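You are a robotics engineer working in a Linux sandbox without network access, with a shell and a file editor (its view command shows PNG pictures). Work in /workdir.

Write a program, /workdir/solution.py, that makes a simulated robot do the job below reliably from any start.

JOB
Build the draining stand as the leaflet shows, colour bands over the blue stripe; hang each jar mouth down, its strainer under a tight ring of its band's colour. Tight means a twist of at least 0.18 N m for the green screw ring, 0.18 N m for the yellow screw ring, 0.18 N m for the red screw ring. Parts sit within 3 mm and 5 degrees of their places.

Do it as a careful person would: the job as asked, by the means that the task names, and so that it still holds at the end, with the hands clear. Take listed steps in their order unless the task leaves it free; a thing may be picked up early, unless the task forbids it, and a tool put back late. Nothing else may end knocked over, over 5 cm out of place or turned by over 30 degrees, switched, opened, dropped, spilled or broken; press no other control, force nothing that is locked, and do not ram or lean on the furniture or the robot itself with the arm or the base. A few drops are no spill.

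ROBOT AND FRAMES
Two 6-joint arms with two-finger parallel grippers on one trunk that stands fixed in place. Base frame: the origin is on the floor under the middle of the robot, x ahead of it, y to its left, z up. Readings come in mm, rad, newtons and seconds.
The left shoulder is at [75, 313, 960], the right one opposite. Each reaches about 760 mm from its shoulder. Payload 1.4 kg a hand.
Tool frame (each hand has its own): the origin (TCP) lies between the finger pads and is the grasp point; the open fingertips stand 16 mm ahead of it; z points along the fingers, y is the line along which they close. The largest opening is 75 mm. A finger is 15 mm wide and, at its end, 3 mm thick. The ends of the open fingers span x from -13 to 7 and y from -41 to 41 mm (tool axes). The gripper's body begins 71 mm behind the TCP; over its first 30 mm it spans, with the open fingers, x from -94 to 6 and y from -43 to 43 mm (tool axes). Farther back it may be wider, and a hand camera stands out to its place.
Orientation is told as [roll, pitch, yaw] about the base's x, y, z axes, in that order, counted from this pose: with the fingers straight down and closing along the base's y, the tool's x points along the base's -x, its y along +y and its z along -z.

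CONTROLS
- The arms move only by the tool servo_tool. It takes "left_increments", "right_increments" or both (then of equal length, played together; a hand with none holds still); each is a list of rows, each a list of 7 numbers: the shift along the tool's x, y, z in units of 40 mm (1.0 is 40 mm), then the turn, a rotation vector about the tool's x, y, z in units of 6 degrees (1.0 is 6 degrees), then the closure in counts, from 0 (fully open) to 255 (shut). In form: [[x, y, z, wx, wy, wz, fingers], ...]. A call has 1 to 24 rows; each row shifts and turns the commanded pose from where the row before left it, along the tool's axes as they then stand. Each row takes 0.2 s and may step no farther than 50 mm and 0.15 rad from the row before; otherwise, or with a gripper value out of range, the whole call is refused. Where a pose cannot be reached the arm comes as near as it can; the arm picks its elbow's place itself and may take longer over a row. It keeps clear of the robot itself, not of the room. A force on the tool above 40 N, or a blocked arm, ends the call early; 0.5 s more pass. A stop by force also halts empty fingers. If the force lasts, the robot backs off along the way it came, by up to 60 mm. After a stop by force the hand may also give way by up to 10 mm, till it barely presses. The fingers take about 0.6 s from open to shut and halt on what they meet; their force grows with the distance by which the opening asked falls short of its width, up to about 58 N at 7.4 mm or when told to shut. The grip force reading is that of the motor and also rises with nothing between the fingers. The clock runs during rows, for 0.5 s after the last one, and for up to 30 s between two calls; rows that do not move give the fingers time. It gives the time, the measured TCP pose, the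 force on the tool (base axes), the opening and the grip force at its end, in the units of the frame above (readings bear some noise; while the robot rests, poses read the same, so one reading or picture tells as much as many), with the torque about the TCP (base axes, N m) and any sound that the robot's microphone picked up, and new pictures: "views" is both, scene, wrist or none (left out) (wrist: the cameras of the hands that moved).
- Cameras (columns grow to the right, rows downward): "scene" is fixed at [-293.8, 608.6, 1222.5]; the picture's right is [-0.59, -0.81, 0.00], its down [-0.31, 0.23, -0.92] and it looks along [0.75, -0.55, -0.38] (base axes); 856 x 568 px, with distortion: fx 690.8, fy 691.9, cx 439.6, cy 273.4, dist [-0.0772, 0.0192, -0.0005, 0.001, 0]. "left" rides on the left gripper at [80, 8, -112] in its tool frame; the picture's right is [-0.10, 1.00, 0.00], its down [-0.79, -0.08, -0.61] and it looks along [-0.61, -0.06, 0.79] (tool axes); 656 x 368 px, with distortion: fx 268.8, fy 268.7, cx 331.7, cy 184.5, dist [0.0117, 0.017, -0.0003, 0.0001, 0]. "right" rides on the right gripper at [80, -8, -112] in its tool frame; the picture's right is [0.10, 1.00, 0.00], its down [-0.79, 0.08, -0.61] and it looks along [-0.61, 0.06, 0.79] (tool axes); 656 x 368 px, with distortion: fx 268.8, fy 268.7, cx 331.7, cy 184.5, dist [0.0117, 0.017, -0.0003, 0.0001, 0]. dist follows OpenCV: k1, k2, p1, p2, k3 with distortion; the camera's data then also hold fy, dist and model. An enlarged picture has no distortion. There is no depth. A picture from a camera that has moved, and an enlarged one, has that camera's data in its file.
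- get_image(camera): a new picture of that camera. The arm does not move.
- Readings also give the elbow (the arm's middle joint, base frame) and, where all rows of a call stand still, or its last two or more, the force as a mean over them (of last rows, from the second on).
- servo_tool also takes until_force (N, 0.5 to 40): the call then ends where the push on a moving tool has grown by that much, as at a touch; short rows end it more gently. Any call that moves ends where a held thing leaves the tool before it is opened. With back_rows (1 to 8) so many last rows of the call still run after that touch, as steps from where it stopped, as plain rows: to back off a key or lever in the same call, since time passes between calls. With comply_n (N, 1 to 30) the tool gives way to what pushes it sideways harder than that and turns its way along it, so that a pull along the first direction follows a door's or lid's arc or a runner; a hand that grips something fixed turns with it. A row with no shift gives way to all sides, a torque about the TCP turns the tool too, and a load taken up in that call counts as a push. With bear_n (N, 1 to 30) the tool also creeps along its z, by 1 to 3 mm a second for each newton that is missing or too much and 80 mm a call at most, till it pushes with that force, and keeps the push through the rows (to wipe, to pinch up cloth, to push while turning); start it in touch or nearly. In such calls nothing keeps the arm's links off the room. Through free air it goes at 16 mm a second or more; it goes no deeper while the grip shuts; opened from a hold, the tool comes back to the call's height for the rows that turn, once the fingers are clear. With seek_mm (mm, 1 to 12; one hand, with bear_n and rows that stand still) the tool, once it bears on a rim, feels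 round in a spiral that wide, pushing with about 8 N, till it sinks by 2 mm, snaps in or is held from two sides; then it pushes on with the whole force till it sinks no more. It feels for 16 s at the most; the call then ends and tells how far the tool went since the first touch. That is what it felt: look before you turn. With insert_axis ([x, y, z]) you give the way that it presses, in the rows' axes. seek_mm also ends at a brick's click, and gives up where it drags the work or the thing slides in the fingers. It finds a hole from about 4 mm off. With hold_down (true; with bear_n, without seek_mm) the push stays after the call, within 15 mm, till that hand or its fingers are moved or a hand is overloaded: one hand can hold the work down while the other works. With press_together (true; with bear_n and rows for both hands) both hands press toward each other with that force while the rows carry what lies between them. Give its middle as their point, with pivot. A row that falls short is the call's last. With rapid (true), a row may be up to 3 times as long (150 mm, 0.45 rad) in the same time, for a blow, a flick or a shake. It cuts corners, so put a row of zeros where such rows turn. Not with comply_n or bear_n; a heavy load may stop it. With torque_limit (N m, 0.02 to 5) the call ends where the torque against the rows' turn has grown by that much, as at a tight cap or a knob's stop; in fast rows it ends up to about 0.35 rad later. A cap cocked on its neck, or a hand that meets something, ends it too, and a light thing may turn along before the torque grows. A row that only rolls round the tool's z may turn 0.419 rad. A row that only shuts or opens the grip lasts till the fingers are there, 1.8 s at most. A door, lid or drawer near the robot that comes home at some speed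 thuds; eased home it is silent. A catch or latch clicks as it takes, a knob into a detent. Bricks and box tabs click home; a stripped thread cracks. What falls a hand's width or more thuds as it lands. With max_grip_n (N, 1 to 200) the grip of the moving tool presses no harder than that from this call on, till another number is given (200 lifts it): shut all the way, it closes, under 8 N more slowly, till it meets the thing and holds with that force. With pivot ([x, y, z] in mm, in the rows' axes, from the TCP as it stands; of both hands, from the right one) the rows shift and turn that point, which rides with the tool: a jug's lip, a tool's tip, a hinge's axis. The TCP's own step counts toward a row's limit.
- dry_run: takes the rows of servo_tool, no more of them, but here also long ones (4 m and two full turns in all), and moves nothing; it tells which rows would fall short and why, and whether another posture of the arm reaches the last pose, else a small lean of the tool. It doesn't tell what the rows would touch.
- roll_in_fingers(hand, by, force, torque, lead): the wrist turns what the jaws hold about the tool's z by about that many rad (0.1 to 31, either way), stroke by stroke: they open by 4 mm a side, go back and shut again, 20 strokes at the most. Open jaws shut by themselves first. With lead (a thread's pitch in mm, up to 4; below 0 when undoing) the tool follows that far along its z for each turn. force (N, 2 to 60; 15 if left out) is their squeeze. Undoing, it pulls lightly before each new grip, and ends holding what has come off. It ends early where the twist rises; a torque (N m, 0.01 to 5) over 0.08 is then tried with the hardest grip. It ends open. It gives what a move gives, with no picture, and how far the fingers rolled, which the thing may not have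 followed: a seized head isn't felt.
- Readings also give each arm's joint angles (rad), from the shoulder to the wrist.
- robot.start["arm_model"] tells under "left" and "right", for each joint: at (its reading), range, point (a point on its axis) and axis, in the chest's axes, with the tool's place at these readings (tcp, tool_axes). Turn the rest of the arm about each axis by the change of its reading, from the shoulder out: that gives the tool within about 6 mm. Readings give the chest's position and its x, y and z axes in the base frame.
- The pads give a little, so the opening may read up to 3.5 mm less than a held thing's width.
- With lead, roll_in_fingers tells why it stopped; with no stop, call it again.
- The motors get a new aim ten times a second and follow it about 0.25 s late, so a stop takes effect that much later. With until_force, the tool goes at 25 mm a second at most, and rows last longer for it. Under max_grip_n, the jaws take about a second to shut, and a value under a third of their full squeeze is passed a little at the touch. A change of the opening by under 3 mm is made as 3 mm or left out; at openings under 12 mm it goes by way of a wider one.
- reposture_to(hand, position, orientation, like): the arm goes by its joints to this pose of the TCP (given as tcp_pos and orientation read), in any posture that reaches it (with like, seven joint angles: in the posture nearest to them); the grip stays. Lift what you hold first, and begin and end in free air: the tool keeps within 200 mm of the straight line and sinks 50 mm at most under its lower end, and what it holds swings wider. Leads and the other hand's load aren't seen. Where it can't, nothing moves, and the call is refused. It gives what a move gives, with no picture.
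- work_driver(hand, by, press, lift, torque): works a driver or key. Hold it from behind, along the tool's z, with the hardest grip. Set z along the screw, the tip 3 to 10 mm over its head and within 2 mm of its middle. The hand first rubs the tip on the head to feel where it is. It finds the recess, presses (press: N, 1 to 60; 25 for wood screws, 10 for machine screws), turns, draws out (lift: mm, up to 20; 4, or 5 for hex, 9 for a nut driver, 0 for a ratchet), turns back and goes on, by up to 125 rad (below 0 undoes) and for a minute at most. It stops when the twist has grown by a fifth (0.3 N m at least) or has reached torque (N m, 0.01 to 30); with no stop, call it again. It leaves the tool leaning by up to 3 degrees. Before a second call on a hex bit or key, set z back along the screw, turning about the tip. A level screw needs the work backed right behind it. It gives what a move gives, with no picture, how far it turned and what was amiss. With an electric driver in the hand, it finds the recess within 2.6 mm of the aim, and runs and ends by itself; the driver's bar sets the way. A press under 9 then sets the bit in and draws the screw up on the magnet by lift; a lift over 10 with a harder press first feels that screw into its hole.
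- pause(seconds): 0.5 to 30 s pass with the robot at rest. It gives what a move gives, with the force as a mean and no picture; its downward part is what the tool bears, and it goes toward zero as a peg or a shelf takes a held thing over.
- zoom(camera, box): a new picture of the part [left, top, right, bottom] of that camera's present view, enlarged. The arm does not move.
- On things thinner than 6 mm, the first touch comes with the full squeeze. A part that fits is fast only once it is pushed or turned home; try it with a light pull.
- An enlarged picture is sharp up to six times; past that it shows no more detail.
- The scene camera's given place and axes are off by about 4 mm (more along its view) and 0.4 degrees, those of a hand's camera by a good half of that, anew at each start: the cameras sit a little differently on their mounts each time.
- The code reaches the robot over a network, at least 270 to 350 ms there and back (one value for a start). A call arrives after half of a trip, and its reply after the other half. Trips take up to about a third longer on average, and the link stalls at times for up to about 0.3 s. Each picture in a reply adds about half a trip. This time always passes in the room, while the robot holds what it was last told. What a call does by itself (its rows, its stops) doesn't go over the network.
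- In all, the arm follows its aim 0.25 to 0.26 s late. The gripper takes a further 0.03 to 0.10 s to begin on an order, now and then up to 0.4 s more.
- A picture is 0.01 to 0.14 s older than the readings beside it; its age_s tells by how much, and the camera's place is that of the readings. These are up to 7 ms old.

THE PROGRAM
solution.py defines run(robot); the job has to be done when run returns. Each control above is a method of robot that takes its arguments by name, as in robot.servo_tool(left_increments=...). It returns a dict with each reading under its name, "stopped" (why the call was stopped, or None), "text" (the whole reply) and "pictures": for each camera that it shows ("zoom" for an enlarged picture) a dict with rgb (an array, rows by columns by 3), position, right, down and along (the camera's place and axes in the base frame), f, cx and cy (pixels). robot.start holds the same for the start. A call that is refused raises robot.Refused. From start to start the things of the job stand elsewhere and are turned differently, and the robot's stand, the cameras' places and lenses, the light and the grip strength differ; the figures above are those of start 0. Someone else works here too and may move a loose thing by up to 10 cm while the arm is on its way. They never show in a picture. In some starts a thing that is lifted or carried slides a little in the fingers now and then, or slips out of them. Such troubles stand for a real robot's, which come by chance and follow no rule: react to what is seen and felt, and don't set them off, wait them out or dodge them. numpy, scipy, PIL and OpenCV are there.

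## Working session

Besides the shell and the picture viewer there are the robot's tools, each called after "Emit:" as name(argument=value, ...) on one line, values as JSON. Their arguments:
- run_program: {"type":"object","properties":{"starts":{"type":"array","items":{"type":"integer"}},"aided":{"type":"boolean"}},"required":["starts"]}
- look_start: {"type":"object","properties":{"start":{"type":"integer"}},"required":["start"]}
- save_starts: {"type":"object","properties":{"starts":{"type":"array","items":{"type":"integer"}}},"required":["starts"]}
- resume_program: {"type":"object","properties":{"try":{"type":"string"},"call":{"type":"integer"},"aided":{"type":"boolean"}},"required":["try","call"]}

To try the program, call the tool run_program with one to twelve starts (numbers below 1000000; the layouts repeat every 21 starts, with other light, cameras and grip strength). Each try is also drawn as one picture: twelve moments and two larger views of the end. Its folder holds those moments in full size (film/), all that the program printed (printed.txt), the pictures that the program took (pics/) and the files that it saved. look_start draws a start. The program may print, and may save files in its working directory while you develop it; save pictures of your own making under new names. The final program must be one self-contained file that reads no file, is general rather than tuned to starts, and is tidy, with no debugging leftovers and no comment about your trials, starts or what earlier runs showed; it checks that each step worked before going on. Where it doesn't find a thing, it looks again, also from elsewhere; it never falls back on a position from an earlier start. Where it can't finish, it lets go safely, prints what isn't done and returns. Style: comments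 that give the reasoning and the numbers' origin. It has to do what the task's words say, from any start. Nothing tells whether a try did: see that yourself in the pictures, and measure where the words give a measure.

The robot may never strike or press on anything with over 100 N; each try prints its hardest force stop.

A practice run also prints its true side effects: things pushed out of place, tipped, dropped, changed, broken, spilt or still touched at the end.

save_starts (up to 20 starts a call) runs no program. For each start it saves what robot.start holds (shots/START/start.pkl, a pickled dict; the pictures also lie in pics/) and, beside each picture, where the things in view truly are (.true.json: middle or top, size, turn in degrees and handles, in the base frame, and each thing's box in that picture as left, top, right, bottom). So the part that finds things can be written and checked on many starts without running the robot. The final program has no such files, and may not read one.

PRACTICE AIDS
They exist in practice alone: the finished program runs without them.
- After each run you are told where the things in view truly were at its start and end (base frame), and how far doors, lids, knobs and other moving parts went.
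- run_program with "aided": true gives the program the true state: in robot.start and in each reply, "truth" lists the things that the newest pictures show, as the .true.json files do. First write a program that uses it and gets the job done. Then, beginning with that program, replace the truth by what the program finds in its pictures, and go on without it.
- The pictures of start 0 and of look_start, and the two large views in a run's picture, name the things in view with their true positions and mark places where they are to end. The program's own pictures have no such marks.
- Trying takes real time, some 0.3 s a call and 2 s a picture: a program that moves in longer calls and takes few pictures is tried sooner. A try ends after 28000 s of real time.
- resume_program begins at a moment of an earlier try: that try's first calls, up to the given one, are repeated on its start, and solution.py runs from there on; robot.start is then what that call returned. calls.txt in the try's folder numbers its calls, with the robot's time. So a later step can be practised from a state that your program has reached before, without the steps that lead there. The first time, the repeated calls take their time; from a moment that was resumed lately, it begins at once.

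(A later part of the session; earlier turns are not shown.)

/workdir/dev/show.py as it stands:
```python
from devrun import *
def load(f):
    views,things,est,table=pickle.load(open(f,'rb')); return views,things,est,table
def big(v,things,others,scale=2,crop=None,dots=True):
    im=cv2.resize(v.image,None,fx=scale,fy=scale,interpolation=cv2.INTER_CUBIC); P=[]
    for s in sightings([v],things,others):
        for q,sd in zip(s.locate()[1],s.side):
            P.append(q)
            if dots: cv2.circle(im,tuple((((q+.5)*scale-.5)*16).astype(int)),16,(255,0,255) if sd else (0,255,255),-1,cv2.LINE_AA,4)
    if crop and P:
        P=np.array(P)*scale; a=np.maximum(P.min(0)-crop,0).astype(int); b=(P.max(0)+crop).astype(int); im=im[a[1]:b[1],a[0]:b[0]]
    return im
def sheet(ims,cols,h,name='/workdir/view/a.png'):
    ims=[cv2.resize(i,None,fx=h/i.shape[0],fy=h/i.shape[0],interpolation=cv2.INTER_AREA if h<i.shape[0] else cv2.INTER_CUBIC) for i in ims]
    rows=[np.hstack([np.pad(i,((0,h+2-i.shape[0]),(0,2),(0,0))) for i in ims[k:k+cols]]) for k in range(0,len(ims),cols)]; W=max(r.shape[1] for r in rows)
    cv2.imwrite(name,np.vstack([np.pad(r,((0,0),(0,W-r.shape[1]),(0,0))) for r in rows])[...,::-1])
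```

```bash
cd /workdir/dev/src; cat 90_handling.py
```

```text
# ----------------------------------------------------------------------------------------------------------------
# Handling things: looking, picking up, setting down and handing over.
# ----------------------------------------------------------------------------------------------------------------

# Postures, in degrees, from which both cameras see the table from many sides while every joint takes very different
# angles, as the calibration needs. On the way between them the hands stay 130 mm above the table.
SURVEY = {
    "left": [(45, 10, 95, 70, 25, 75), (15, 10, 95, 65, -10, -20), (20, -15, 135, 30, 40, 65),
             (-40, -5, 130, 60, -50, 90), (-10, -10, 125, 50, -15, -45), (-25, 0, 115, 40, -5, -5),
             (-15, 30, 75, 75, 0, -60), (-15, 30, 60, 75, 25, 100)],
    "right": [(50, 5, 120, 10, 5, 35), (50, 30, 60, 75, 20, 20), (45, 25, 85, 70, 30, 85),
              (35, 20, 90, 65, -10, -105), (55, 0, 125, 55, 50, -75), (-15, 20, 105, 65, -40, 75),
              (-20, 10, 95, 70, -35, -45), (-20, 5, 110, 55, -15, -50)],
}
IN_HAND = np.r_[1.5, 0.4, 1.0, np.array([0.7, 2.0, 1.0]) * DEG]  # how sure a gripped part's pose is, in the tool's axes
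TIPS = np.array([2.0, 0, 10])  # about where the pads touch a part
SLID = IN_HAND * [3, 2, 4, 1, 3, 1]  # how far it may have slid between the pads
SLIPS = ([pose(TIPS) @ turn(1, angle * DEG) @ pose(-TIPS) for angle in np.r_[-90:-10:15, 15:100:15]]  # and farther still:
         + [pose((x, 0, z)) for x in (-12, 0, 12) for z in (0, 10, 20)])  # swivelled about the pads, or slid out
STILL_THERE = 0.39  # the agreement that a thing gets at the least where it is expected; a faint jar gets a little less
SHOVED, ASKEW = spread(4, 0.7, 0.1, 1.5), spread(3, 3, 3, 3)  # how far off a thing that lies level may be, and any other
MOVED = 12.0  # a thing that is farther off than this needs a new plan
AWKWARD = 2.5  # a grip's cost from which a detour is worth thinking of
MARGINS = np.array([(12, 12, -10), (-12, -12, -10), (12, -12, 30), (-12, 12, 30)])  # of an enlarged picture round a fit
TRIES = 1.3 * np.array([0 * X, 0 * X, X, -X, Y, -Y])  # where a part that doesn't go in is tried next
SEATED = 4.5  # heights are known no better than this while the arm bears on something
FITTED = spread(1.5, 1.5, 1.5, 1.5)  # how sure the pose of a part is that has been let go in its seat,
SETTLED = spread(1.5, 0.2, 0.15, 1.5)  # and that has then been seen to sit there
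NUDGED = spread(1.0, 0.05, 0.02, 0.5)  # how much a thing may have been pushed since it was last seen


class Lost(Mishap):
    """A thing may not be where it is thought to be."""

    def __init__(self, thing, text=None):
        super().__init__(text or f"the {thing.kind} isn't where it was")
        self.thing = thing


class Stuck(Lost):
    """The held part doesn't go into a thing, so either of them may not be as it is thought to be."""


class Misjudged(Lost):
    """What is believed of a thing makes no sense, so it is to be found afresh."""


class Missing(Mishap):
    """A part that can't be found anywhere; trying again wouldn't help."""


class Goal:
    """Where a part is to go. place() tells its pose there, from where the hosts are now thought to be. It comes
    straight down from rise mm above; its last depth mm are a close fit, and mouth() tells points on that fit's rim."""

    def __init__(self, place, hosts=(), mouth=None, depth=0.0, rise=RISE):
        self.place, self.hosts, self.mouth, self.depth, self.rise = place, list(hosts), mouth, depth, rise
        self.base = (self.hosts[0].base or self.hosts[0]) if self.hosts else None

    def near_enough(self, tool, width):
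        """The height below which it is no use to push a part farther in: its height is known no better, or the finger
        tips meet a host by then, as they do beside a strainer. It has to have entered the fit, though."""
        centres, radii = hand_balls(pose(np.outer(np.arange(self.depth - 3), UP)) @ tool, width)
        blocked = max([(host.distance(centres) < radii).any(-1).sum() for host in self.hosts], default=0)
        return max(SEATED, blocked + 2)

    def beside(self, thing):
        return not thing.holder and norm((thing.pose - self.place())[:3, 3]) < 22


def displacement(thing, T):
    """How far T is from the thing's pose: in mm, with a turn counted at the thing's rim."""
    change = difference(thing.pose, T)
    turned = angle_between(thing.pose[:3, 2], T[:3, 2]) if thing.shape.round else norm(change[3:])
    return max(norm(change[:3]), turned * thing.shape.radius)


class Handler(Body):
    def __init__(self, robot):
        super().__init__(robot)
        self.random = np.random.default_rng(0)
        self.estimate = self.table = None
        self.holes = {}  # for each band's colour, the place of its hole along the bar

    @property
    def things(self):
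        return self.estimate.things

    def besides(self, *left_out):
        return [thing for thing in self.things if thing not in left_out]

    def survey(self):
        """Looks the table over with both hands' cameras, and returns the views."""
        shots = [(self.robot.start["pictures"], self.stances())]
        for postures in zip(*SURVEY.values()):
            self.follow({arm: [np.array(posture) * DEG] for arm, posture in zip(self.arms.values(), postures)})
            self.play({arm: [arm.aim] for arm in self.arms.values()}, views="wrist")
            shots.append((self.reply["pictures"], self.stances()))
        for hand, arm in self.arms.items():
            arm.white = white_of([pictures[hand] for pictures, _ in shots])
        return [View(pictures[hand], hand, stances) for pictures, stances in shots for hand in HANDS]

    def reach(self, arm, angles):
        """Goes to a posture if there is a free path to it. Returns whether it did."""
        # An empty hand keeps high where it can. A part is carried no higher than need be, as it may slip out.
        for unknown in ([UNKNOWN], [], [])[bool(arm.held):]:
            corners = plan_path(arm, angles, self.things + unknown, self.other(arm), self.random)
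            if corners is not None:
                self.follow({arm: corners[1:]})
                return True
        return False

    def park(self, arm):
        return np.abs(arm.angles - PARKED[arm.hand]).max() < 3 * DEG or self.reach(arm, PARKED[arm.hand])

    def travel(self, arm, angles):
        """Goes to a posture where the arm is to work. The other one first gets out of the way; if the two are crossed,
        this one has to make room for that."""
        other = self.other(arm)
        if not other.held and not self.park(other) and self.park(arm):
            self.park(other)
        if not self.reach(arm, angles):
            raise Mishap(f"the {arm.hand} arm finds no free path")

    def relocate(self, thing, T, holder, uncertainty):
        """Notes that a thing, with all that is fitted to it, is now at T; with a holder, T is in its tool's frame."""
        change = T @ inverse(thing.place())
        for part in self.things:
            if part.base is thing:
                part.pose, part.holder = change @ part.place(), holder
                self.estimate.add(part, FITTED)
        thing.pose, thing.holder = T, holder
        self.estimate.add(thing, uncertainty)

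    def recognise(self, thing, views):
        """Makes sure that the views show the thing about where it is thought to be, and follows it if it isn't quite
        there. Returns how far off it was."""
        others = self.besides(thing)

        def fit(T, wide, share, bonus, by_colour=False):
            trial = Thing(thing.kind, T, thing.colour, thing.holder)
            if by_colour:
                refine(trial, views, others, 3 * wide, colour_rounds(thing.shape))
            sweep(trial, views, others, share * wide)
            seen = refine(trial, views, others, wide / 2, [(1.5, False)] * 2)
            return agreement(seen) - implausible(trial, others) + bonus, trial

        def unproven(trial):
            """One view tells little about distance and lean, so it takes two to believe in a large change or a lean."""
            trial.base, trial.seat = thing.base, thing.seat
            odd = displacement(thing, trial.pose) > MOVED or level and laid_flat(trial, others) is None
            return odd and not thing.holder and len(sightings(views, [trial], others)) < 2

        level = not thing.holder and laid_flat(thing, self.things) is not None
        wide = SLID if thing.holder else SHOVED if level else ASKEW
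        fits = [fit(thing.pose, wide, share, 0.1 - 0.03 * share) for share in (0.3, 0.6, 1)]
        flat = None if thing.holder or level else laid_flat(thing, self.things, 15 * DEG, 10)
        if flat is not None:  # a slight lean may have been an error of sight
            fits.append(fit(flat, SHOVED, 1, 0.07))
        best = max(merit for merit, _ in fits)
        if not thing.holder and best < 0.7:
            fits += fit_guess(thing.kind, thing.colour, thing.pose, views, others)
            if thing.base and level:  # it may have been lifted in its seat
                fits.append(fit(thing.pose, ASKEW, 1, -0.05))
            elif thing.kind == "jar" and level and abs(thing.pose[2, 2]) > 0.9:  # its faint neck may be at the other end
                fits += fit_guess(thing.kind, thing.colour, thing.pose @ turn(0, np.pi), views, others)
        elif best < 0.55:
            fits += [fit(slip @ thing.pose, wide, share, -0.05, by_colour)
                     for slip in SLIPS for share, by_colour in ((1, False), (0.3, True))]
        if thing.kind in FLIPS and (best < 0.75 or not thing.holder and not level):
            fits += [fit(thing.pose @ FLIPS[thing.kind], wide, share, -0.03) for share in (0.5, 1)]
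        merit, trial = max(fits, key=lambda fit: fit[0] - 0.15 * unproven(fit[1]))
        self.trace("recognise", thing, trial, merit, views)
        if not thing.holder and (merit < STILL_THERE - 0.03 * ("jar" in thing.kind) or unproven(trial)):
            raise Lost(thing)
        off = displacement(thing, trial.pose)
        if off > 1.2:
            uncertainty = IN_HAND if thing.holder else uncertainty_of(trial, others)
            self.relocate(thing, trial.pose, thing.holder, uncertainty)
        return off

    def measure(self, arms, things, around):
        """Fits the things, and the arms' wobble, to views that are enlarged round the given points. Returns these."""
        views = self.look(arms, around)
        for thing in things:
            self.estimate.loosen(thing, IN_HAND / 3 if thing.holder else NUDGED)
        seen = [Fix(sighting, self.things, spread(1.5, 1.5, 1, 1)) for sighting in sightings(views, things, self.things)]
        self.estimate.adjust(views, [seen] * 3)
        for hand, stance in views[0].stances.items():
            self.arms[hand].wobble = stance.wobble
        self.trace("measure", things, seen, views)
        return views

    def watch(self, arm, marks, tools):
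        """Brings the other arm's camera to where it sees the marks while this arm goes through these tool poses.
        Returns the arms whose cameras are then of use."""
        other = self.other(arm)
        busy = [arm.balls(arm.angles_for(T), arm.width) for T in tools]
        sight = unit(marks.mean(0) - (tools[-1] @ arm.lens)[:3, 3])
        for distances in [] if other.held else [(170, 450)] + [(300, 700)] * 4:
            angles = vantage(other, marks, self.things, busy, self.random, distances, sight)
            if angles is not None:
                self.fingers(other, WIDEST)
                if self.reach(other, angles):
                    return [arm, other]
        return [arm]

    def press(self, arm, sideways):
        """Bears straight down on the held part with 4 N, while a side force of so many N circles round three times.
        That lets it slide in where friction holds it on a chamfer."""
        k = np.arange(18)
        side = sideways * np.minimum(np.minimum(k, k[::-1]) / 3, 1)
        forces = np.c_[side * np.cos(k * np.pi / 3), side * np.sin(k * np.pi / 3), np.full(len(k), -4)]
        self.move({arm: arm.angles + lead_for(arm.angles, forces, arm.held.pose[:3, 3])})

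    def sink(self, arm, T, depth=0.0, near_enough=SEATED):
        """Lowers the tool to T, or till it is stopped. Over the last depth mm the fit steers the part, and the arm
        doesn't. Returns how far above T it ended."""
        heights, wiggles = [], [1, 2] if depth else []
        while True:
            change = difference(arm.tool(), T)
            heights.append(-change[2])
            steps = 2 if heights[-1] < depth + 3 else 3  # in free air, too, a sticking joint may swallow two steps
            if heights[-1] < 0.5:
                return heights[-1]
            if len(heights) > steps and heights[-1 - steps] - heights[-1] < 1.5:
                if heights[-1] < near_enough or heights[-1] > depth + 3 or not wiggles:
                    return heights[-1]
                self.press(arm, wiggles.pop(0))
                if -difference(arm.tool(), T)[2] < heights[-1] - 2:
                    heights = []
            else:
                change *= 0.6 * (heights[-1] > depth - 1)
                change[2] = -4
                self.nudge(arm, change, 4.1)

    def trace(self, *what):
        pass

    def close_on(self, arm, thing, width):
        """Shuts the fingers and makes sure that they hold something of the right width."""
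        self.fingers(arm, 0)
        arm.held_width = width
        if not arm.holding():
            raise Lost(thing)
        arm.held, thing.base = thing, None
        self.relocate(thing, inverse(arm.tool()) @ thing.place(), arm, IN_HAND)

    def pick(self, arm, thing, grips):
        """Picks a thing up by the best of the grips."""
        grips = usable(arm, grips, thing.pose, self.besides(thing))
        if not len(grips):
            raise Mishap(f"the {arm.hand} hand can't get at the {thing.kind}")
        grip = grips.best()
        aimed = thing.pose @ grip.poses
        self.trace("pick", arm.hand, thing.kind, grip.widths, grip.costs, np.degrees(np.arccos(-aimed[2, 2])))
        self.fingers(arm, grip.openings)
        self.travel(arm, arm.angles_for(shifted(aimed, RISE * UP)))
        corners = carry(thing.pose, thing.shape.corners)
        eyes = [arm] if laid_flat(thing, self.things) is not None else self.watch(arm, corners, [arm.tool(), aimed])
        if self.recognise(thing, self.look(eyes)) > MOVED:
            raise Mishap(f"the {thing.kind} has moved")
        self.measure(eyes, [thing], carry(thing.pose, thing.shape.corners))
        tool = nearest(twins(thing.kind, thing.pose, 2) @ grip.poses, aimed)
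        self.glide(arm, shifted(tool, 0.7 * RISE * UP), 3)
        self.glide(arm, shifted(tool, 5 * UP), 1.5)
        self.glide(arm, tool, 0.8, (0, 0, 12))
        self.close_on(arm, thing, grip.widths)
        self.nudge(arm, RISE * UP, 8)
        self.check_hold(arm, self.look([arm]))

    def check_hold(self, arm, views):
        """Makes sure that the hand still holds its thing much as it did, and sees just how."""
        if not arm.holding():
            raise Lost(arm.held)
        if self.recognise(arm.held, views) > 15:
            raise Mishap(f"the {arm.held.kind} has slid in the fingers")

    def let_go(self, arm, T, uncertainty):
        """Opens the fingers by 5 mm a side, once the arm no longer pushes, and goes straight up."""
        self.relax(arm)
        self.relocate(arm.held, T, None, uncertainty)
        arm.held = None
        self.fingers(arm, arm.held_width + 10)
        self.nudge(arm, 12 * UP, 6)
        self.nudge(arm, (RISE - 12) * UP)

    def hand_over(self, giver, grips, roll=0.0):
        """Has the other hand take hold of the giver's thing by one of the grips. The giver still holds it, too."""
        thing, taker = giver.held, self.other(giver)
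        plan = plan_handover(giver, taker, grips, self.things, self.random, roll)
        if plan is None:
            raise Mishap(f"there is no way to pass the {thing.kind} on")
        posture, grip = plan
        self.trace("handover", posture / DEG, grip.costs, grip.poses[:3, 2], grip.poses[:3, 3])
        self.travel(giver, posture)
        aimed = thing.place() @ grip.poses
        self.fingers(taker, grip.openings)
        self.travel(taker, taker.angles_for(aimed @ pose(-RISE * UP)))
        self.check_hold(giver, self.look([giver, taker]))
        for back, within in ((35, 2), (0, 0.8)):
            self.measure([giver, taker], [thing], carry(thing.place(), thing.shape.corners))
            tool = nearest(twins(thing.kind, thing.place(), 2) @ grip.poses, aimed)
            self.glide(taker, tool @ pose(-back * UP), within)
        self.close_on(taker, thing, grip.widths)

    def withdraw(self, giver):
        """Lets go of a thing that the other hand has taken over."""
        for arm in self.arms.values():
            self.relax(arm)
        giver.held = None
        self.fingers(giver, giver.held_width + 14)
        self.nudge(giver, -RISE * giver.tool()[:3, 2], 8)

    def staging(self, thing, takes, wanted):
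        """The best way to put a thing down so that it can then be taken by a wanted grip: (cost, arm, grips, pose)."""
        others, best = self.besides(thing), (np.inf, None, None, None)
        pairs = [(giver, taker, free_spots(self.table, others, taker, giver, thing.shape.radius))
                 for giver in takes for taker in wanted if len(takes[giver]) and len(wanted[taker])]
        for rank in range(4):
            for (giver, taker, spots), rest in itertools.product(pairs, thing.shape.rests):
                if rank < len(spots) and rest.risk < best[0]:
                    for spin in np.arange(0, rest.period + 1e-6, 45 * DEG)[:8]:
                        T = pose(spots[rank]) @ turn(2, spin) @ rest.pose
                        grips = usable(giver, takes[giver], T, others)
                        cost = rest.risk + grips.cost()
                        if cost < best[0]:
                            option = (cost + usable(taker, wanted[taker], T, others).cost(), giver, grips, T)
                            best = min(best, option, key=lambda way: way[0])
            if best[0] < AWKWARD:
                break
        return best

    def draw_in(self, thing):
        """Drags a thing nearer that no grip reaches. On its side the hand can lie flatter, and so reach 45 mm farther;
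        the shut fingers' tips press on the thing's top with 4 N, and hold better there than it does on the table."""
        arm = min(self.arms.values(), key=lambda arm: norm(thing.pose[:3, 3] - FOOT[arm.hand]))
        outward = (thing.pose[:3, 3] - FOOT[arm.hand]) * [1, 1, 0]
        pull = -unit(outward) * np.clip(norm(outward) - 650, 30, 90)
        side, tilt = grid((-90, 90), np.arange(40, 66))
        axes = turn(2, np.arctan2(outward[1], outward[0])) @ turn(1, np.pi - tilt * DEG) @ turn(2, side * DEG)

        def tools():
            top = carry(thing.pose, thing.shape.corners)[:, 2].max()
            return pose([*thing.pose[:2, 3], top]) @ axes @ pose((-2, 0, -16))

        ease = np.inf
        for offset in (0 * UP, pull, RISE * UP, pull + RISE * UP):
            angles = arm.angles_for(shifted(tools(), offset))
            room = gaps(arm, np.nan_to_num(angles), 0, self.besides(thing)).min(-1)
            ease = np.minimum(ease, np.minimum(leeway(angles) / DEG + 3, room - 1))  # it may use 3 degrees of the margins
        best = ease.argmax()
        if ease[best] < 0 or norm(outward) < 600:
            raise Misjudged(thing, f"the {thing.kind} is out of reach")
        self.fingers(arm, 2)
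        self.travel(arm, arm.angles_for(shifted(tools()[best], RISE * UP)))
        if self.recognise(thing, self.look([arm])) > MOVED:
            raise Mishap(f"the {thing.kind} has moved")
        self.glide(arm, shifted(tools()[best], 15 * UP), 2)
        self.glide(arm, shifted(tools()[best], 2 * UP), 2)
        aims = self.line_to(arm, pull - 2 * UP, 5)
        aims = np.vstack([[arm.aim] * 5, aims])
        self.move({arm: aims + lead_for(aims, np.minimum(np.arange(1, len(aims) + 1), 4)[:, None] * -UP)})
        self.relax(arm)
        self.nudge(arm, RISE * UP)
        self.relocate(thing, shifted(thing.pose, pull), None, LEVEL)
        self.recognise(thing, self.look([arm]))

    def stow(self, arm):
        """Frees a hand by putting what it holds down on the bare table."""
        thing = arm.held
        T = self.staging(thing, {arm: grip_in_use(arm)}, {arm: GRIPS[thing.kind]})[3]
        if T is None:
            self.hand_over(arm, GRIPS[thing.kind])
            self.withdraw(arm)
            raise Mishap(f"the {thing.kind} can't be put down from that grip")
        self.put(thing, Goal(lambda: T))

    def set_aside(self, thing):
        """Moves a thing to a free place where it is easy to take again, if there is a way to."""
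        takes = {arm: usable(arm, GRIPS[thing.kind], thing.pose, self.besides(thing)) for arm in self.arms.values()}
        _, arm, grips, T = self.staging(thing, takes, {arm: GRIPS[thing.kind] for arm in takes})
        if arm:
            self.pick(arm, thing, grips)
            self.put(thing, Goal(lambda: T))

    def free_hands(self, but=None):
        for arm in self.arms.values():
            if arm.held not in (None, but):
                self.stow(arm)

    def fetch(self, thing, goal):
        """Gets a part into a hand by a grip that suits its goal: at once if that can be done well, else by putting it
        down elsewhere first, else by passing it to the other hand. Returns the tool's pose at the goal."""
        others, arms, wanted = self.besides(thing), self.arms.values(), {}
        self.free_hands(but=thing)
        for _ in range(6):
            if thing.holder:
                takes = {thing.holder: grip_in_use(thing.holder)}
                grips = usable(thing.holder, takes[thing.holder], goal.place(), others, goal.rise)
                if len(grips):
                    return goal.place() @ grips.best().poses
            wanted = wanted or {arm: usable(arm, GRIPS[thing.kind], goal.place(), others, goal.rise) for arm in arms}
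            cost = np.inf
            if not thing.holder:
                cost, arm = min(((usable(arm, wanted[arm], thing.pose, others).cost(), arm) for arm in arms),
                                key=lambda way: way[0])
                if cost < AWKWARD:
                    self.pick(arm, thing, wanted[arm])
                    continue
                takes = {arm: usable(arm, GRIPS[thing.kind], thing.pose, others) for arm in arms}
            detour, giver, grips, T = self.staging(thing, takes, wanted)
            self.trace("ways", cost, detour)
            if cost < detour + 0.5:
                self.pick(arm, thing, wanted[arm])
            elif giver:
                if not thing.holder:
                    self.pick(giver, thing, grips)
                self.put(thing, Goal(lambda: T))
            else:
                giver = min(takes, key=lambda arm: takes[arm].cost())
                if not len(takes[giver]):
                    self.draw_in(thing)
                    continue
                if not thing.holder:
                    self.pick(giver, thing, takes[giver])
                self.hand_over(giver, wanted[self.other(giver)])
                self.withdraw(giver)
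        raise Mishap(f"there is no way to take the {thing.kind} to its place")

    def put(self, thing, goal):
        """Takes a part to its goal and lets go of it there."""
        aimed = self.fetch(thing, goal)
        arm = thing.holder

        def tool():
            return nearest(twins(thing.kind, goal.place(), 2) @ inverse(thing.pose), aimed)

        self.travel(arm, arm.angles_for(shifted(aimed, goal.rise * UP)))
        eyes = self.watch(arm, goal.mouth(), [arm.tool(), aimed]) if goal.hosts else [arm]
        for offset in TRIES:
            views = self.look(eyes)
            self.check_hold(arm, views)
            for host in goal.hosts:
                if self.recognise(host, views) > MOVED:
                    raise Mishap(f"the {host.kind} has moved")
            for height, within in ((goal.depth + 14, 1.5), (goal.depth + 4, 0.8)):
                marks = goal.mouth() if goal.hosts else carry(thing.place(), thing.shape.corners)
                self.measure(eyes, [thing] + goal.hosts, np.vstack([marks + d for d in MARGINS]))
                self.trace("off", (difference(arm.tool(), tool()) * [1, 1, 1, 57, 57, 57]).round(1))
                self.glide(arm, shifted(tool(), height * UP + offset), within, thing.pose[:3, 3], 0.3)
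            near_enough = goal.near_enough(tool(), arm.width)
            short = self.sink(arm, shifted(tool(), offset), goal.depth, near_enough)
            self.trace("short", short, near_enough)
            if short < max(near_enough, goal.depth / 2) or not goal.hosts:  # it goes the rest of the way by itself
                break
            self.relax(arm)
            self.nudge(arm, 10 * UP)
            self.nudge(arm, (goal.rise - short - 10) * UP)  # from there it shows whether the try has upset anything
        else:
            raise Stuck(goal.hosts[0], f"the {thing.kind} doesn't go in")
        self.let_go(arm, goal.place(), FITTED if goal.hosts else spread(3, 0.15, 0.05, 3))
        thing.base, thing.seat = goal.base, None
        if not goal.hosts and short > SEATED + 3:
            raise Misjudged(thing, f"the {thing.kind} has touched down too soon")
        views = self.look(eyes)
        if self.recognise(thing, views) > 3 and thing.base:  # it may have taken its base along
            self.recognise(thing.base, views)
            self.recognise(thing, views)
        self.measure(eyes, [thing] + goal.hosts, np.vstack([carry(thing.pose, thing.shape.corners) + d for d in MARGINS]))
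        self.trace("placed", (difference(thing.pose, goal.place()) * [1, 1, 1, 57, 57, 57]).round(1))


def nearest(poses, T):
    change = difference(T, poses)
    return poses[(norm(change[:, :3]) + 100 * norm(change[:, 3:])).argmin()]
```

```bash
cd /workdir/dev/src; cat 92_searching.py; cat ../mock.py; cat ../stub.py; cat ../devrun.py; cat ../t_j4.py
```

```text
# ----------------------------------------------------------------------------------------------------------------
# Getting over mishaps, and looking for what has been moved, dropped or not yet seen.
# ----------------------------------------------------------------------------------------------------------------

NEARBY = 170.0  # a thing may be moved by 100 mm, and one that falls bounces about as far
DISTRICTS = np.c_[tuple(grid((380, 640), (-520, -260, 0, 260, 520), (TABLE,)))]  # with NEARBY, they cover all in reach
HINT = 0.18  # the agreement from which a doubtful find is worth a closer look


class Searcher(Handler):
    def views_of(self, marks, distances, enlarged=False, across=None):
        """Two views of the marks, by free hands as far as there are any. Both look across the given direction, or else
        the second looks across the first."""
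        arms = sorted(self.arms.values(), key=lambda arm: (bool(arm.held), norm(marks.mean(0) - FOOT[arm.hand])))
        views, sight = [], across
        for arm in arms + arms[:1] * 2 + arms[1:]:
            other = self.other(arm)
            busy = [other.balls(other.angles, other.width, True)]
            angles = vantage(arm, marks, self.things, busy, self.random, distances, sight)
            if angles is not None and len(views) < 2:
                if not arm.held:
                    self.fingers(arm, WIDEST)
                if self.reach(arm, angles) or self.park(other) and self.reach(arm, angles):
                    views += self.look([arm], marks if enlarged else None)
                    if across is None:
                        sight = unit(marks.mean(0) - (arm.tool() @ arm.lens)[:3, 3])
        return views

    def seek(self, kind, colour, views, area, known):
        """Takes a closer look at whatever in the views, besides the known things, might be the one that is wanted.
        Returns it, or None."""
        for hint, guess in find(kind, colour, views, self.table, known, area, 3):
            if hint > HINT:
                corners = carry(guess.pose, guess.shape.corners)
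                close = self.views_of(np.vstack([corners + 1.5 * d for d in MARGINS]), (170, 330), True)
                spot = guess.pose[:2, 3] + np.array([[-25], [25]])
                fits = find(kind, colour, close, self.table, known, spot) if close else []
                self.trace("seek", kind, hint, guess.pose[:3, 3], [(m, t.pose[:3, 3]) for m, t in fits], views + close)
                if fits and convincing(*fits[0]):
                    return self.orient(fits[0][1], views + close)
        return None

    def orient(self, thing, views):
        """Turns a bar's frame so that its bands lie toward -y, and a dish's so that its stripe does. A wall that is
        near the robot shows only to a camera that is brought in front of it."""
        if thing.kind == "bar":
            self.holes = read_bands(thing, views)
        elif thing.kind == "dish":
            others = [other for other in self.things if other.kind != "dish"]
            evidence, near = stripe_evidence(thing, views, others), -np.sign(thing.pose[:3, 1] @ thing.pose[:3, 3])
            for side in (near, -near, near):
                if evidence.max() < 0.7:
                    close = self.views_of(long_wall(thing, side), (170, 330), True, thing.pose[:3, 0])
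                    evidence += stripe_evidence(thing, close, others)
                    self.trace("stripe", evidence)
            if np.ptp(evidence) < 0.3:
                raise Mishap("the dish's stripe can't be seen")
            thing.pose = thing.pose @ turn(2, np.pi * evidence.argmax())
        return thing

    def hunt(self, kind, colour, places, known):
        """Looks for a thing round each of the places in turn. Returns it, or None."""
        for place in places:
            views = self.views_of(circle(0.6 * NEARBY, TABLE, 8)[:, :3] + place * [1, 1, 0], (280, 460))
            thing = views and self.seek(kind, colour, views, place[:2] + np.array([[-NEARBY], [NEARBY]]), known)
            if thing:
                return thing
        return None

    def find_again(self, thing):
        """Looks for a thing, first round its last place, which the arms keep clear of meanwhile. If it stays lost it
        is forgotten, with all that was fitted to it."""
        whole, last = [thing] + [part for part in self.things if part.base is thing], thing.pose[:3, 3]
        places = [last, *DISTRICTS[np.argsort(norm(DISTRICTS - last))[:4]]]
        found = self.hunt(thing.kind, thing.colour, places, self.besides(*whole))
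        if found:
            thing.base, uncertainty = None, uncertainty_of(found, self.besides(*whole))
            self.relocate(thing, found.pose, None, uncertainty)
        elif thing.kind != "dish":  # it can't have gone far, and is only hard to see with the stand on it
            for part in whole:
                self.estimate.remove(part)

    def retreat(self, arm):
        """Draws a hand out of a tight place: upward or back along its fingers, whichever is freer."""
        def room(way):
            angles = arm.angles_for(pose(tool[:3, 3] + np.outer((0, 0.25, 0.6, 1), way), tool[:3, :3]))
            least = gaps(arm, np.nan_to_num(angles), arm.width, self.things, True).min(-1)
            return np.where(leeway(angles) > -3 * DEG, least, -99)

        tool = arm.tool()
        way = max((RISE * UP, -RISE * tool[:3, 2]), key=lambda way: room(way).sum())
        if room(way)[0] < ROOM and room(way).min() > -99:
            self.nudge(arm, way, 8)

    def make_safe(self):
        """Stops pushing, sorts out which hand still holds what and draws both back. Returns what has slipped out."""
        self.note(self.robot.pause(seconds=1))
        arms, dropped = self.arms.values(), []
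        for thing in {arm.held for arm in arms} - {None}:
            holders = [arm for arm in arms if arm.held is thing and arm.holding()]
            if not holders:
                self.relocate(thing, pose([*thing.place()[:2, 3], TABLE], thing.place()[:3, :3]), None, LOOSE)
                dropped.append(thing)
            elif thing.holder not in holders:
                self.relocate(thing, inverse(holders[0].tool()) @ thing.place(), holders[0], IN_HAND)
        for arm in arms:
            self.relax(arm)
            if arm.held and arm.held.holder is not arm:
                arm.held = None
        for arm in sorted(arms, key=lambda arm: bool(arm.held)):
            if not arm.held and arm.closure == 255:
                self.fingers(arm, arm.width + 14)
            self.retreat(arm)
        return dropped

    def recover(self, mishap):
        for thing in self.make_safe():
            self.find_again(thing)
        if isinstance(mishap, Stuck):
            self.free_hands()
        thing = mishap.thing if isinstance(mishap, Lost) else None
        if thing in self.things and not thing.holder and (isinstance(mishap, Misjudged) or not self.still_there(thing)):
            if thing.base and not self.still_there(thing.base):  # it may have gone along with what it is fitted to
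                self.find_again(thing.base)
                if thing not in self.things or self.still_there(thing):
                    return
            self.find_again(thing)

    def still_there(self, thing):
        try:
            self.recognise(thing, self.views_of(carry(thing.pose, thing.shape.corners), (170, 330)))
        except Lost:
            return False
        return True
"""plans the whole job with perfect arms and eyes"""
from off import *
import lib,traceback
class Rb:
    class Refused(Exception): pass
    start={}
    def pause(s,**k): return {}
class Mock(Job):
    def __init__(s,n):
        s.robot=Rb(); s.random=np.random.default_rng(0); s.tight=set(); s.screwer=None; s.log=[]; s.n=n; s.rows=0; s.low=99
        s.estimate,s.table,tr=pickle.load(open(f'est/{n}.pkl','rb')); s.arms=s.estimate.arms; s.holes=dict(zip(BANDS,HOLES))
        for t in s.things[:]:
            t.base=None
            if t.kind=='strainer' and versus(t,tr)[0]>100:
                s.estimate.remove(t)
                m=max((x for x in tr if x['kind']=='strainer'),key=lambda x:min(norm(q.pose[:3,3]-x['centre']) for q in s.estimate.all('strainer')))
                s.estimate.add(Thing('strainer',pose(m['centre']),'steel'),LEVEL)
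            if t.kind in('leg','bar'): s.estimate.add(Thing('holder' if t.kind=='leg' else 'trestles',t.pose),LEVEL)
            if t.kind=='dish' and t.pose[0,1]<0: t.pose=t.pose@turn(2,np.pi)
            if t.kind=='bar' and t.pose[0,0]<0: t.pose=t.pose@turn(2,np.pi)
        for a in s.arms.values(): a.aim=a.angles.copy(); a.wobble=np.zeros(6); a.shyness=0.0
    def note(s,r): pass
    def take_stock(s): return []
    def look_closer(s,v): pass
    def play(s,aims,**o):
        for a,p in aims.items():
            p=np.array(p)
            if np.isnan(p).any(): raise Mishap('nan')
            if leeway(p).min()<-4*DEG: s.log.append('LIMIT%.0f'%(leeway(p).min()/DEG))
            a.aim=p[-1].copy(); a.angles=a.aim.copy()
        s.rows+=len(p)
    def fingers(s,a,w):
        a.closure=float(np.clip(round(255*(1-w/75)),0,255)); a.width=w if w else getattr(s,'nextw',46)
    def close_on(s,a,t,w): s.nextw=w; Job.close_on(s,a,t,w); s.nextw=46
    def look(s,arms,around=None): return [0]
    def recognise(s,t,v): return 0
    def measure(s,*a): return [0]
    def sink(s,a,T,g=0,n=0): s.glide(a,T); return 0
    def twist(s): s.k=getattr(s,'k',0)+1; return np.array([.5,.5])*(s.k%60>50)
    def put(s,t,g):
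        Job.put(s,t,g)
        if not g.hosts: s.log.append('@%.0f,%.0f/%.0f'%(*t.pose[:2,3],-s.table.distance(t.pose[:3,3])))
    def hunt(s,*a): return None
    def draw_in(s,t): s.log.append('DRAW'); Job.draw_in(s,t)
    def watch(s,a,m,t):
        r=Job.watch(s,a,m,t)
        if len(r)<2: s.log.append('BLIND')
        return r
    def trace(s,what,*a):
        if what=='pick': s.log.append('%s:%s%.0f/%.1f'%(a[0][0].upper(),a[1][:3],a[4],a[3]))
        if what=='handover': s.log.append('H%.1f'%a[1])
        if what=='ways': s.log.append('(%.1f %.1f)'%a)
        if what=='placed' and s.things: pass
        if what=='short' and a[1]>4.5: s.log.append('N%d'%a[1])
        if what=='tight': s.log.append('|')
def pr(*a): W.log.append('<<%s>>'%a[0])
lib.print=pr
lib.shows_mesh=lambda *a:True
lib.read_bands=lambda *a:dict(zip(BANDS,HOLES))
def se(t,views,others):
    W.log.append('S%d'%len(views)); return np.array([0.5*len(views),0.])
lib.stripe_evidence=se
if __name__=='__main__':
  for n in map(int,sys.argv[1:]):
    t0=time.time(); W=Mock(n)
    try: u=W.work()
    except Exception: u=traceback.format_exc()
    o=[]
    for x in W.log:
        if x[0] not in '<(' or x not in o[-4:]: o.append(x)
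    print(n,'%.0fs'%(time.time()-t0),W.rows,' '.join(o)[:900],u,flush=True)
import sys; sys.path.insert(0,'/workdir/dev'); import devrun
def run(robot): devrun.main(robot)
"""development harness: counts calls, traces fits, compares with the truth, saves checkpoints"""
import lib
from lib import *
import pickle,time,sys,traceback
lib.Thing.seat=None; lib.Arm.shyness=0.0
KINDS={'drip dish':'dish','holed bar':'bar','stand leg':'leg','sprouting jar':'jar','mesh strainer':'strainer','draining stand parts board':'board','draining stand leaflet':'leaflet','napkin':'cloth'}
SS=np.array([1,1,1,1/DEG,1/DEG,1/DEG])
class Abort(BaseException): pass
LIMIT=[1900,85*60]
class Spy:
    def __init__(s,robot,n=0): s.t0=time.time(); s.r=robot; s.n=n; s.start=robot.start; s.Refused=robot.Refused; s.truth=robot.start.get('truth',[]); s.t=0; s.log=open('trace.txt','w',buffering=1)
    def __getattr__(s,k):
        f=getattr(s.r,k)
        def g(**kw):
            if s.n>LIMIT[0] or time.time()-s.t0>LIMIT[1]: raise Abort
            r=f(**kw); s.n+=1
            if r.get('truth'): s.truth=r['truth']
            s.t=r.get('time',s.t)
            o={a:b for a,b in kw.items() if 'increments' not in a}
            for h in HANDS:
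                if h+'_increments' in kw or kw.get('hand')==h:
                    R=np.array(kw.get(h+'_increments',[[0]*7]))
                    s.log.write('%d %.0fs %s %s rows %d sum %s grip %d -> p %s w %.1f f %s t %s %s\n'%(s.n,s.t,k,h[0],len(R),(R[:,:6].sum(0)*[40,40,40,6,6,6]).round(1),R[-1,6],r[h+'_tcp_pos'],r[h+'_grip_width'],r.get(h+'_mean force',r[h+'_ft_force']),r[h+'_torque'],o or ''))
            if r.get('stopped') or 'sound' in r or 'short' in r.get('text','') or 'out of reach' in r.get('text','') or 'heard' in r.get('text',''): 
                m=[l for l in r['text'].split('\n') if not l.startswith(('left_','right_','chest','time','truth'))]; s.log.write('   !! %s\n'%m); open('say.txt','a').write('   !! %d %s\n'%(s.n,m))
            return r
        return g
def overlay(v,things,others):
    im=v.image.copy()
    for s in sightings([v],things,others):
        for q,sd in zip(s.locate()[1],s.side): cv2.circle(im,tuple((q*16).astype(int)),16,(255,0,255) if sd else (0,255,255),-1,cv2.LINE_AA,4)
    return im
def say(w,*a):
    t='[%d %.0fs] '%(w.robot.n,w.robot.t)+' '.join(map(str,a)); w.robot.log.write('# '+t+'\n')
    with open('say.txt','a') as f: f.write(t+'\n')
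def fixes(seen):
    o=''
    for f in seen:
        for s in f.seen:
            m=difference(f.thing.seen_from(f.view),f.view.camera@f.pose); u=unit(f.thing.seen_from(f.view)[:3,3]-f.view.camera[:3,3])
            o+='%s:%s %d %.0f%% (%.1f %.1f c%.0f) '%(f.view.stance.arm.hand[0],f.thing.kind[:4],len(s.edges),100*(s.misses()<s.reach/2.5).mean(),norm(cross(m[:3],u)),m[:3]@u,m@f.sureness@m)
    return o
def trace(w,what,*a):
    if what=='recognise':
        thing,trial,merit,views=a; say(w,'recognise',thing.kind,'held' if thing.holder else thing.pose[:3,3].round(),'merit %.2f'%merit,(difference(thing.pose,trial.pose)*SS).round(1))
        for v in views: cv2.imwrite('r%04d%s%s.jpg'%(w.robot.n,thing.kind[:3],v.stance.arm.hand[0]),overlay(v,[trial],w.besides(thing))[...,::-1])
        keep(w,'r%04d%s'%(w.robot.n,thing.kind[:3]),views,[thing])
    elif what=='measure':
        things,seen,views=a
        say(w,'measure',fixes(seen),'wob',*[(v.stance.wobble*SS).round(1) for v in views])
        for v in views: cv2.imwrite('m%04d%s.jpg'%(w.robot.n,v.stance.arm.hand[0]),overlay(v,things,w.things)[...,::-1])
        keep(w,'m%04d'%w.robot.n,views,things)
    elif what=='seek':
        kind,hint,at,fits,views=a
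        say(w,'seek',kind,'%.2f'%hint,at.round(),[(round(float(m),2),p.round()) for m,p in fits])
        for i,v in enumerate(views[-2:]): cv2.imwrite('s%04d%s%d.jpg'%(w.robot.n,kind[:3],i),v.image[...,::-1])
        keep(w,'s%04d%s'%(w.robot.n,kind[:3]),views[-4:],w.things)
    else: say(w,what,*a)
KEEP=True
def keep(w,name,views,things):
    if KEEP:
        maps=[v.maps for v in views]
        for v in views: v.maps={}
        pickle.dump((views,things,w.estimate,w.table),open(name+'.pkl','wb'))
        for v,m in zip(views,maps): v.maps=m
_note=lib.Body.note
def note(w,reply):
    _note(w,reply)
_play=lib.Body.play
def play(w,aims,**o):
    r=_play(w,aims,**o)
    with open('lag.txt','a') as f:
        for a in aims: f.write(' '.join(map(str,[w.robot.n,HANDS.index(a.hand),*a.aim,*a.angles,*a.force,*a.torque]))+'\n')
    return r
lib.Body.play=play
lib.Handler.trace=trace
def save(w,name):
    d={k:v for k,v in w.__dict__.items() if k not in('robot','reply')}; d['n']=w.robot.n
    pickle.dump(d,open('state_%s.pkl'%name,'wb')); say(w,'saved',name)
def restore(cls,robot,path):
    d=pickle.load(open(path,'rb')); w=cls.__new__(cls); w.robot=Spy(robot,d.pop('n')); w.__dict__.update(d); w.reply=robot.start
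    return w
def truth(w,*kinds):
    return [(t['name'][:14],t['centre'],t.get('yaw'),t.get('tilt')) for t in w.robot.truth if any(k in t['name'] for k in kinds)]

def wrap(cls,name,state=False):
    f=getattr(cls,name)
    def g(w,*a,**k):
        say(w,'>>',name,*[getattr(x,'hand',None) or getattr(x,'kind',None) or (x if isinstance(x,(str,Exception)) else '') for x in a])
        if state: save(w,'%04d_%s'%(w.robot.n,name))
        try: return f(w,*a,**k)
        except Exception as e:
            if not getattr(e,'told',0):
                e.told=1; say(w,'XX',name,repr(e)); w.robot.log.write(traceback.format_exc())
            raise
    g.__name__=name; setattr(cls,name,g)
for n in ('clear_site','hang_jar','inspect','finish','cap_jar','look_closer','start_thread'): wrap(lib.Job,n,n in('hang_jar','clear_site','inspect'))
for n in ('recover','find_again','hunt','views_of'): wrap(lib.Searcher,n)
for n in ('put','pick','draw_in','stow','hand_over','withdraw'): wrap(lib.Handler,n)
_fe=lib.Job.take_stock
def take_stock(w):
    v=_fe(w); say(w,'stock',[(t.kind[:4],t.colour[:3] if t.colour else '',t.pose[:3,3].round().astype(int).tolist()) for t in w.things if t.kind in GRIPS or t.kind=='dish'],w.holes); return v
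lib.Job.take_stock=take_stock
def main(robot):
    w=Job(Spy(robot)); t0=time.process_time()
    try: undone=w.work()
    except Abort:
        say(w,'ABORT'); print('ABORT',w.robot.n); return
    except Exception:
        say(w,'CRASH',traceback.format_exc()); print(traceback.format_exc()[-600:]); return
    say(w,'END',undone,'cpu %.0f'%(time.process_time()-t0)); print('END',undone,w.robot.n,'calls')
    verdict(w,robot)
def verdict(w,robot):
    tr=robot.get_image(camera='scene').get('truth')
    if not tr: return
    pickle.dump(tr,open('end_truth.pkl','wb'))
    bar=[t for t in tr if t['name']=='holed bar']; dish=[t for t in tr if t['name']=='drip dish']
    if bar and dish:
        F=pose(dish[0]['centre'][:2]+[0])@turn(2,dish[0]['yaw']*DEG)
        say(w,'VERDICT',[(t['name'].split()[-1 if 'ring' not in t['name'] else 0],local(F,np.array(t['centre'])).round(1).tolist(),t['tilt']) for t in tr if t['name'].split()[-1] in('bar','leg','jar','strainer','ring')])
def wake(robot,path,n):
    views,things,est,table=pickle.load(open(path,'rb'))
    w=Job.__new__(Job); w.robot=Spy(robot,n); w.reply=robot.start; w.arms=est.arms; w.estimate=est; w.table=table
    w.random=np.random.default_rng(0); w.tight=set(); w.holes={}; w.screwer=None
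    return w,things
from t_j import *
from rl import runload
import time
def alltruth(n):
    seen={}
    for f in glob.glob(f'/workdir/shots/{n%21}/pics/*.true.json'):
        d=json.load(open(f)); d=d if isinstance(d,list) else d.get('things',d.get('truth'))
        for t in d: seen[tuple(t['centre'])]=t
    return list(seen.values())
for run in sys.argv[1:]:
    n=int(run.split('start')[1]); arms,views,d=runload(run); t0=time.process_time()
    est,table=first_estimate(arms,views); tr=alltruth(n); o=[]
    for kind,name in (('strainer','strainer'),('ring','ring'),('jar','jar')):
        T=[t for t in tr if name in t['name']]
        for x in est.all(kind):
            t=min(T,key=lambda t:norm(x.pose[:3,3]-t['centre']))
            e=norm(x.pose[:3,3]-t['centre']); dt=abs(np.degrees(np.arccos(np.clip(x.pose[2,2],-1,1)))-t.get('tilt',0))
            if e>11 or dt>8: o.append('%s %.2f err %.0f tilt %.0f/%s'%(kind,x.merit,e,np.degrees(np.arccos(x.pose[2,2])),t.get('tilt')))
        if len(est.all(kind))<3: o.append('%d %s'%(len(est.all(kind)),kind))
    dish=est.all('dish')[0]
    print(run,'%.0fs'%(time.process_time()-t0),o,stripe_evidence(dish,views,[t for t in est.things if t is not dish]).round(2),flush=True)
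    pickle.dump((views,est,table),open('/tmp/fe_%s.pkl'%run,'wb'))
```

```bash
cd /workdir/dev; cat rl.py; cat t_j.py; ls ../runs/030_start122 ../runs/030_start122/pics | head -60; cat ../runs/030_start122/pics/$(ls ../runs/030_start122/pics | grep json | sed -n 6p)
```

```text
from devrun import *
import glob,json,os
from PIL import Image
def runload(run):
    D='/workdir/runs/'+run
    d=pickle.load(open(sorted(glob.glob(D+'/state_*clear_site.pkl'))[0],'rb')); arms=d['arms']; L=np.loadtxt(D+'/lag.txt',max_rows=60); views=[]
    for a in arms.values(): a.errors=USUAL_ERRORS.copy(); a.width=74.9; a.wobble=np.zeros(6); a.held=None; a.shyness=0.0
    Ll=L[L[:,1]==0]; still=[0]+[b[0] for a,b in zip(Ll,Ll[1:]) if np.allclose(a[2:8],b[2:8])][:8]
    for n,pic in zip(still,sorted(int(os.path.basename(f)[:3]) for f in glob.glob(D+'/pics/0[0-5]?_left.png'))[:9]):
        for h,a in arms.items():
            if n==0: a.angles=solve_angles(shifted(camera_pose(a.first_picture)@inverse(a.lens),-FOOT[h])); a.aim=a.angles
            else: r=L[(L[:,0]==n)&(L[:,1]==HANDS.index(h))][-1]; a.aim=r[2:8]; a.angles=r[8:14]
        S={h:Stance(arms[h]) for h in HANDS}
        for h in HANDS:
            p=dict(arms[h].first_picture); p['rgb']=np.array(Image.open(D+'/pics/%03d_%s.png'%(pic,h)).convert('RGB')); views.append(View(p,h,S))
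    return arms,views,d
from show import *
import glob,json,re,os
def truths(n):
    seen={}
    for f in glob.glob(f'/workdir/shots/{n%21}/pics/*.true.json'):
        d=json.load(open(f)); d=d if isinstance(d,list) else d.get('things',d.get('truth'))
        for t in d:
            if 'jar' in t['name'] and t.get('tilt'): seen[tuple(t['centre'])]=t
    return list(seen.values())
def cases():
    for run in sorted(glob.glob('/workdir/runs/02[3-9]_start*')):
        n=int(run.split('start')[1])
        for t in truths(n):
            k=0
            for f in sorted(glob.glob(run+'/[rs]*jar.pkl'),key=lambda f:f[-11:]):
                try: views,things,est,table=load(f)
                except Exception as e: continue
                if os.path.basename(f)[0]=='r':
                    th=things[0]
                    if th.holder or norm(th.pose[:3,3]-t['centre'])>30 or abs(th.pose[2,2])>.99: continue
                    yield f,views,th,est,t; k+=1
                    if k==2: break
if __name__=='__main__':
  for f,views,th,est,t in cases():
    others=[x for x in est.things if x is not th]
    print(f[14:],len(views),'tilt',t['tilt'],'err',(th.pose[:3,3]-t['centre']).round(),flush=True)
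    o=[]
    for d in (-14,0,14):
        for m,x in fit_guess('jar','jade',th.pose@pose(d*UP),views,others):
            o.append((m,norm(x.pose[:3,3]-t['centre']),np.sign(x.pose[:3,2]@th.pose[:3,2]),d))
    print('    ',' '.join('%.2f/%.0f%s(%d)'%(m,e,'+-'[int(s<0)],d) for m,e,s,d in sorted(o,reverse=True)[:9]),flush=True)
../runs/030_start122:
calls.txt
film
film.png
pics
printed.txt
solution.py

../runs/030_start122/pics:
000_left.json
000_left.png
000_right.json
000_right.png
000_scene.json
000_scene.png
002_left.json
002_left.png
002_right.json
002_right.png
005_left.json
005_left.png
005_right.json
005_right.png
008_left.json
008_left.png
008_right.json
008_right.png
012_left.json
012_left.png
012_right.json
012_right.png
016_left.json
016_left.png
016_right.json
016_right.png
020_left.json
020_left.png
020_right.json
020_right.png
024_left.json
024_left.png
024_right.json
024_right.png
028_left.json
028_left.png
028_right.json
028_right.png
035_left.json
035_left.png
037_zoom.json
037_zoom.png
050_left.json
050_left.png
055_left.json
055_left.png
056_right.json
056_right.png
058_zoom.json
058_zoom.png
059_zoom.json
{"position": [282.2, 333.9, 1063.0], "right": [-0.5104, 0.852, 0.1164], "down": [0.5994, 0.2554, 0.7587], "along": [0.6166, 0.457, -0.641], "f": 268.8, "cx": 331.7, "cy": 184.5, "fy": 268.7, "dist": [0.0117, 0.017, -0.0003, 0.0001, 0], "model": "radial", "age_s": 0.044}
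```

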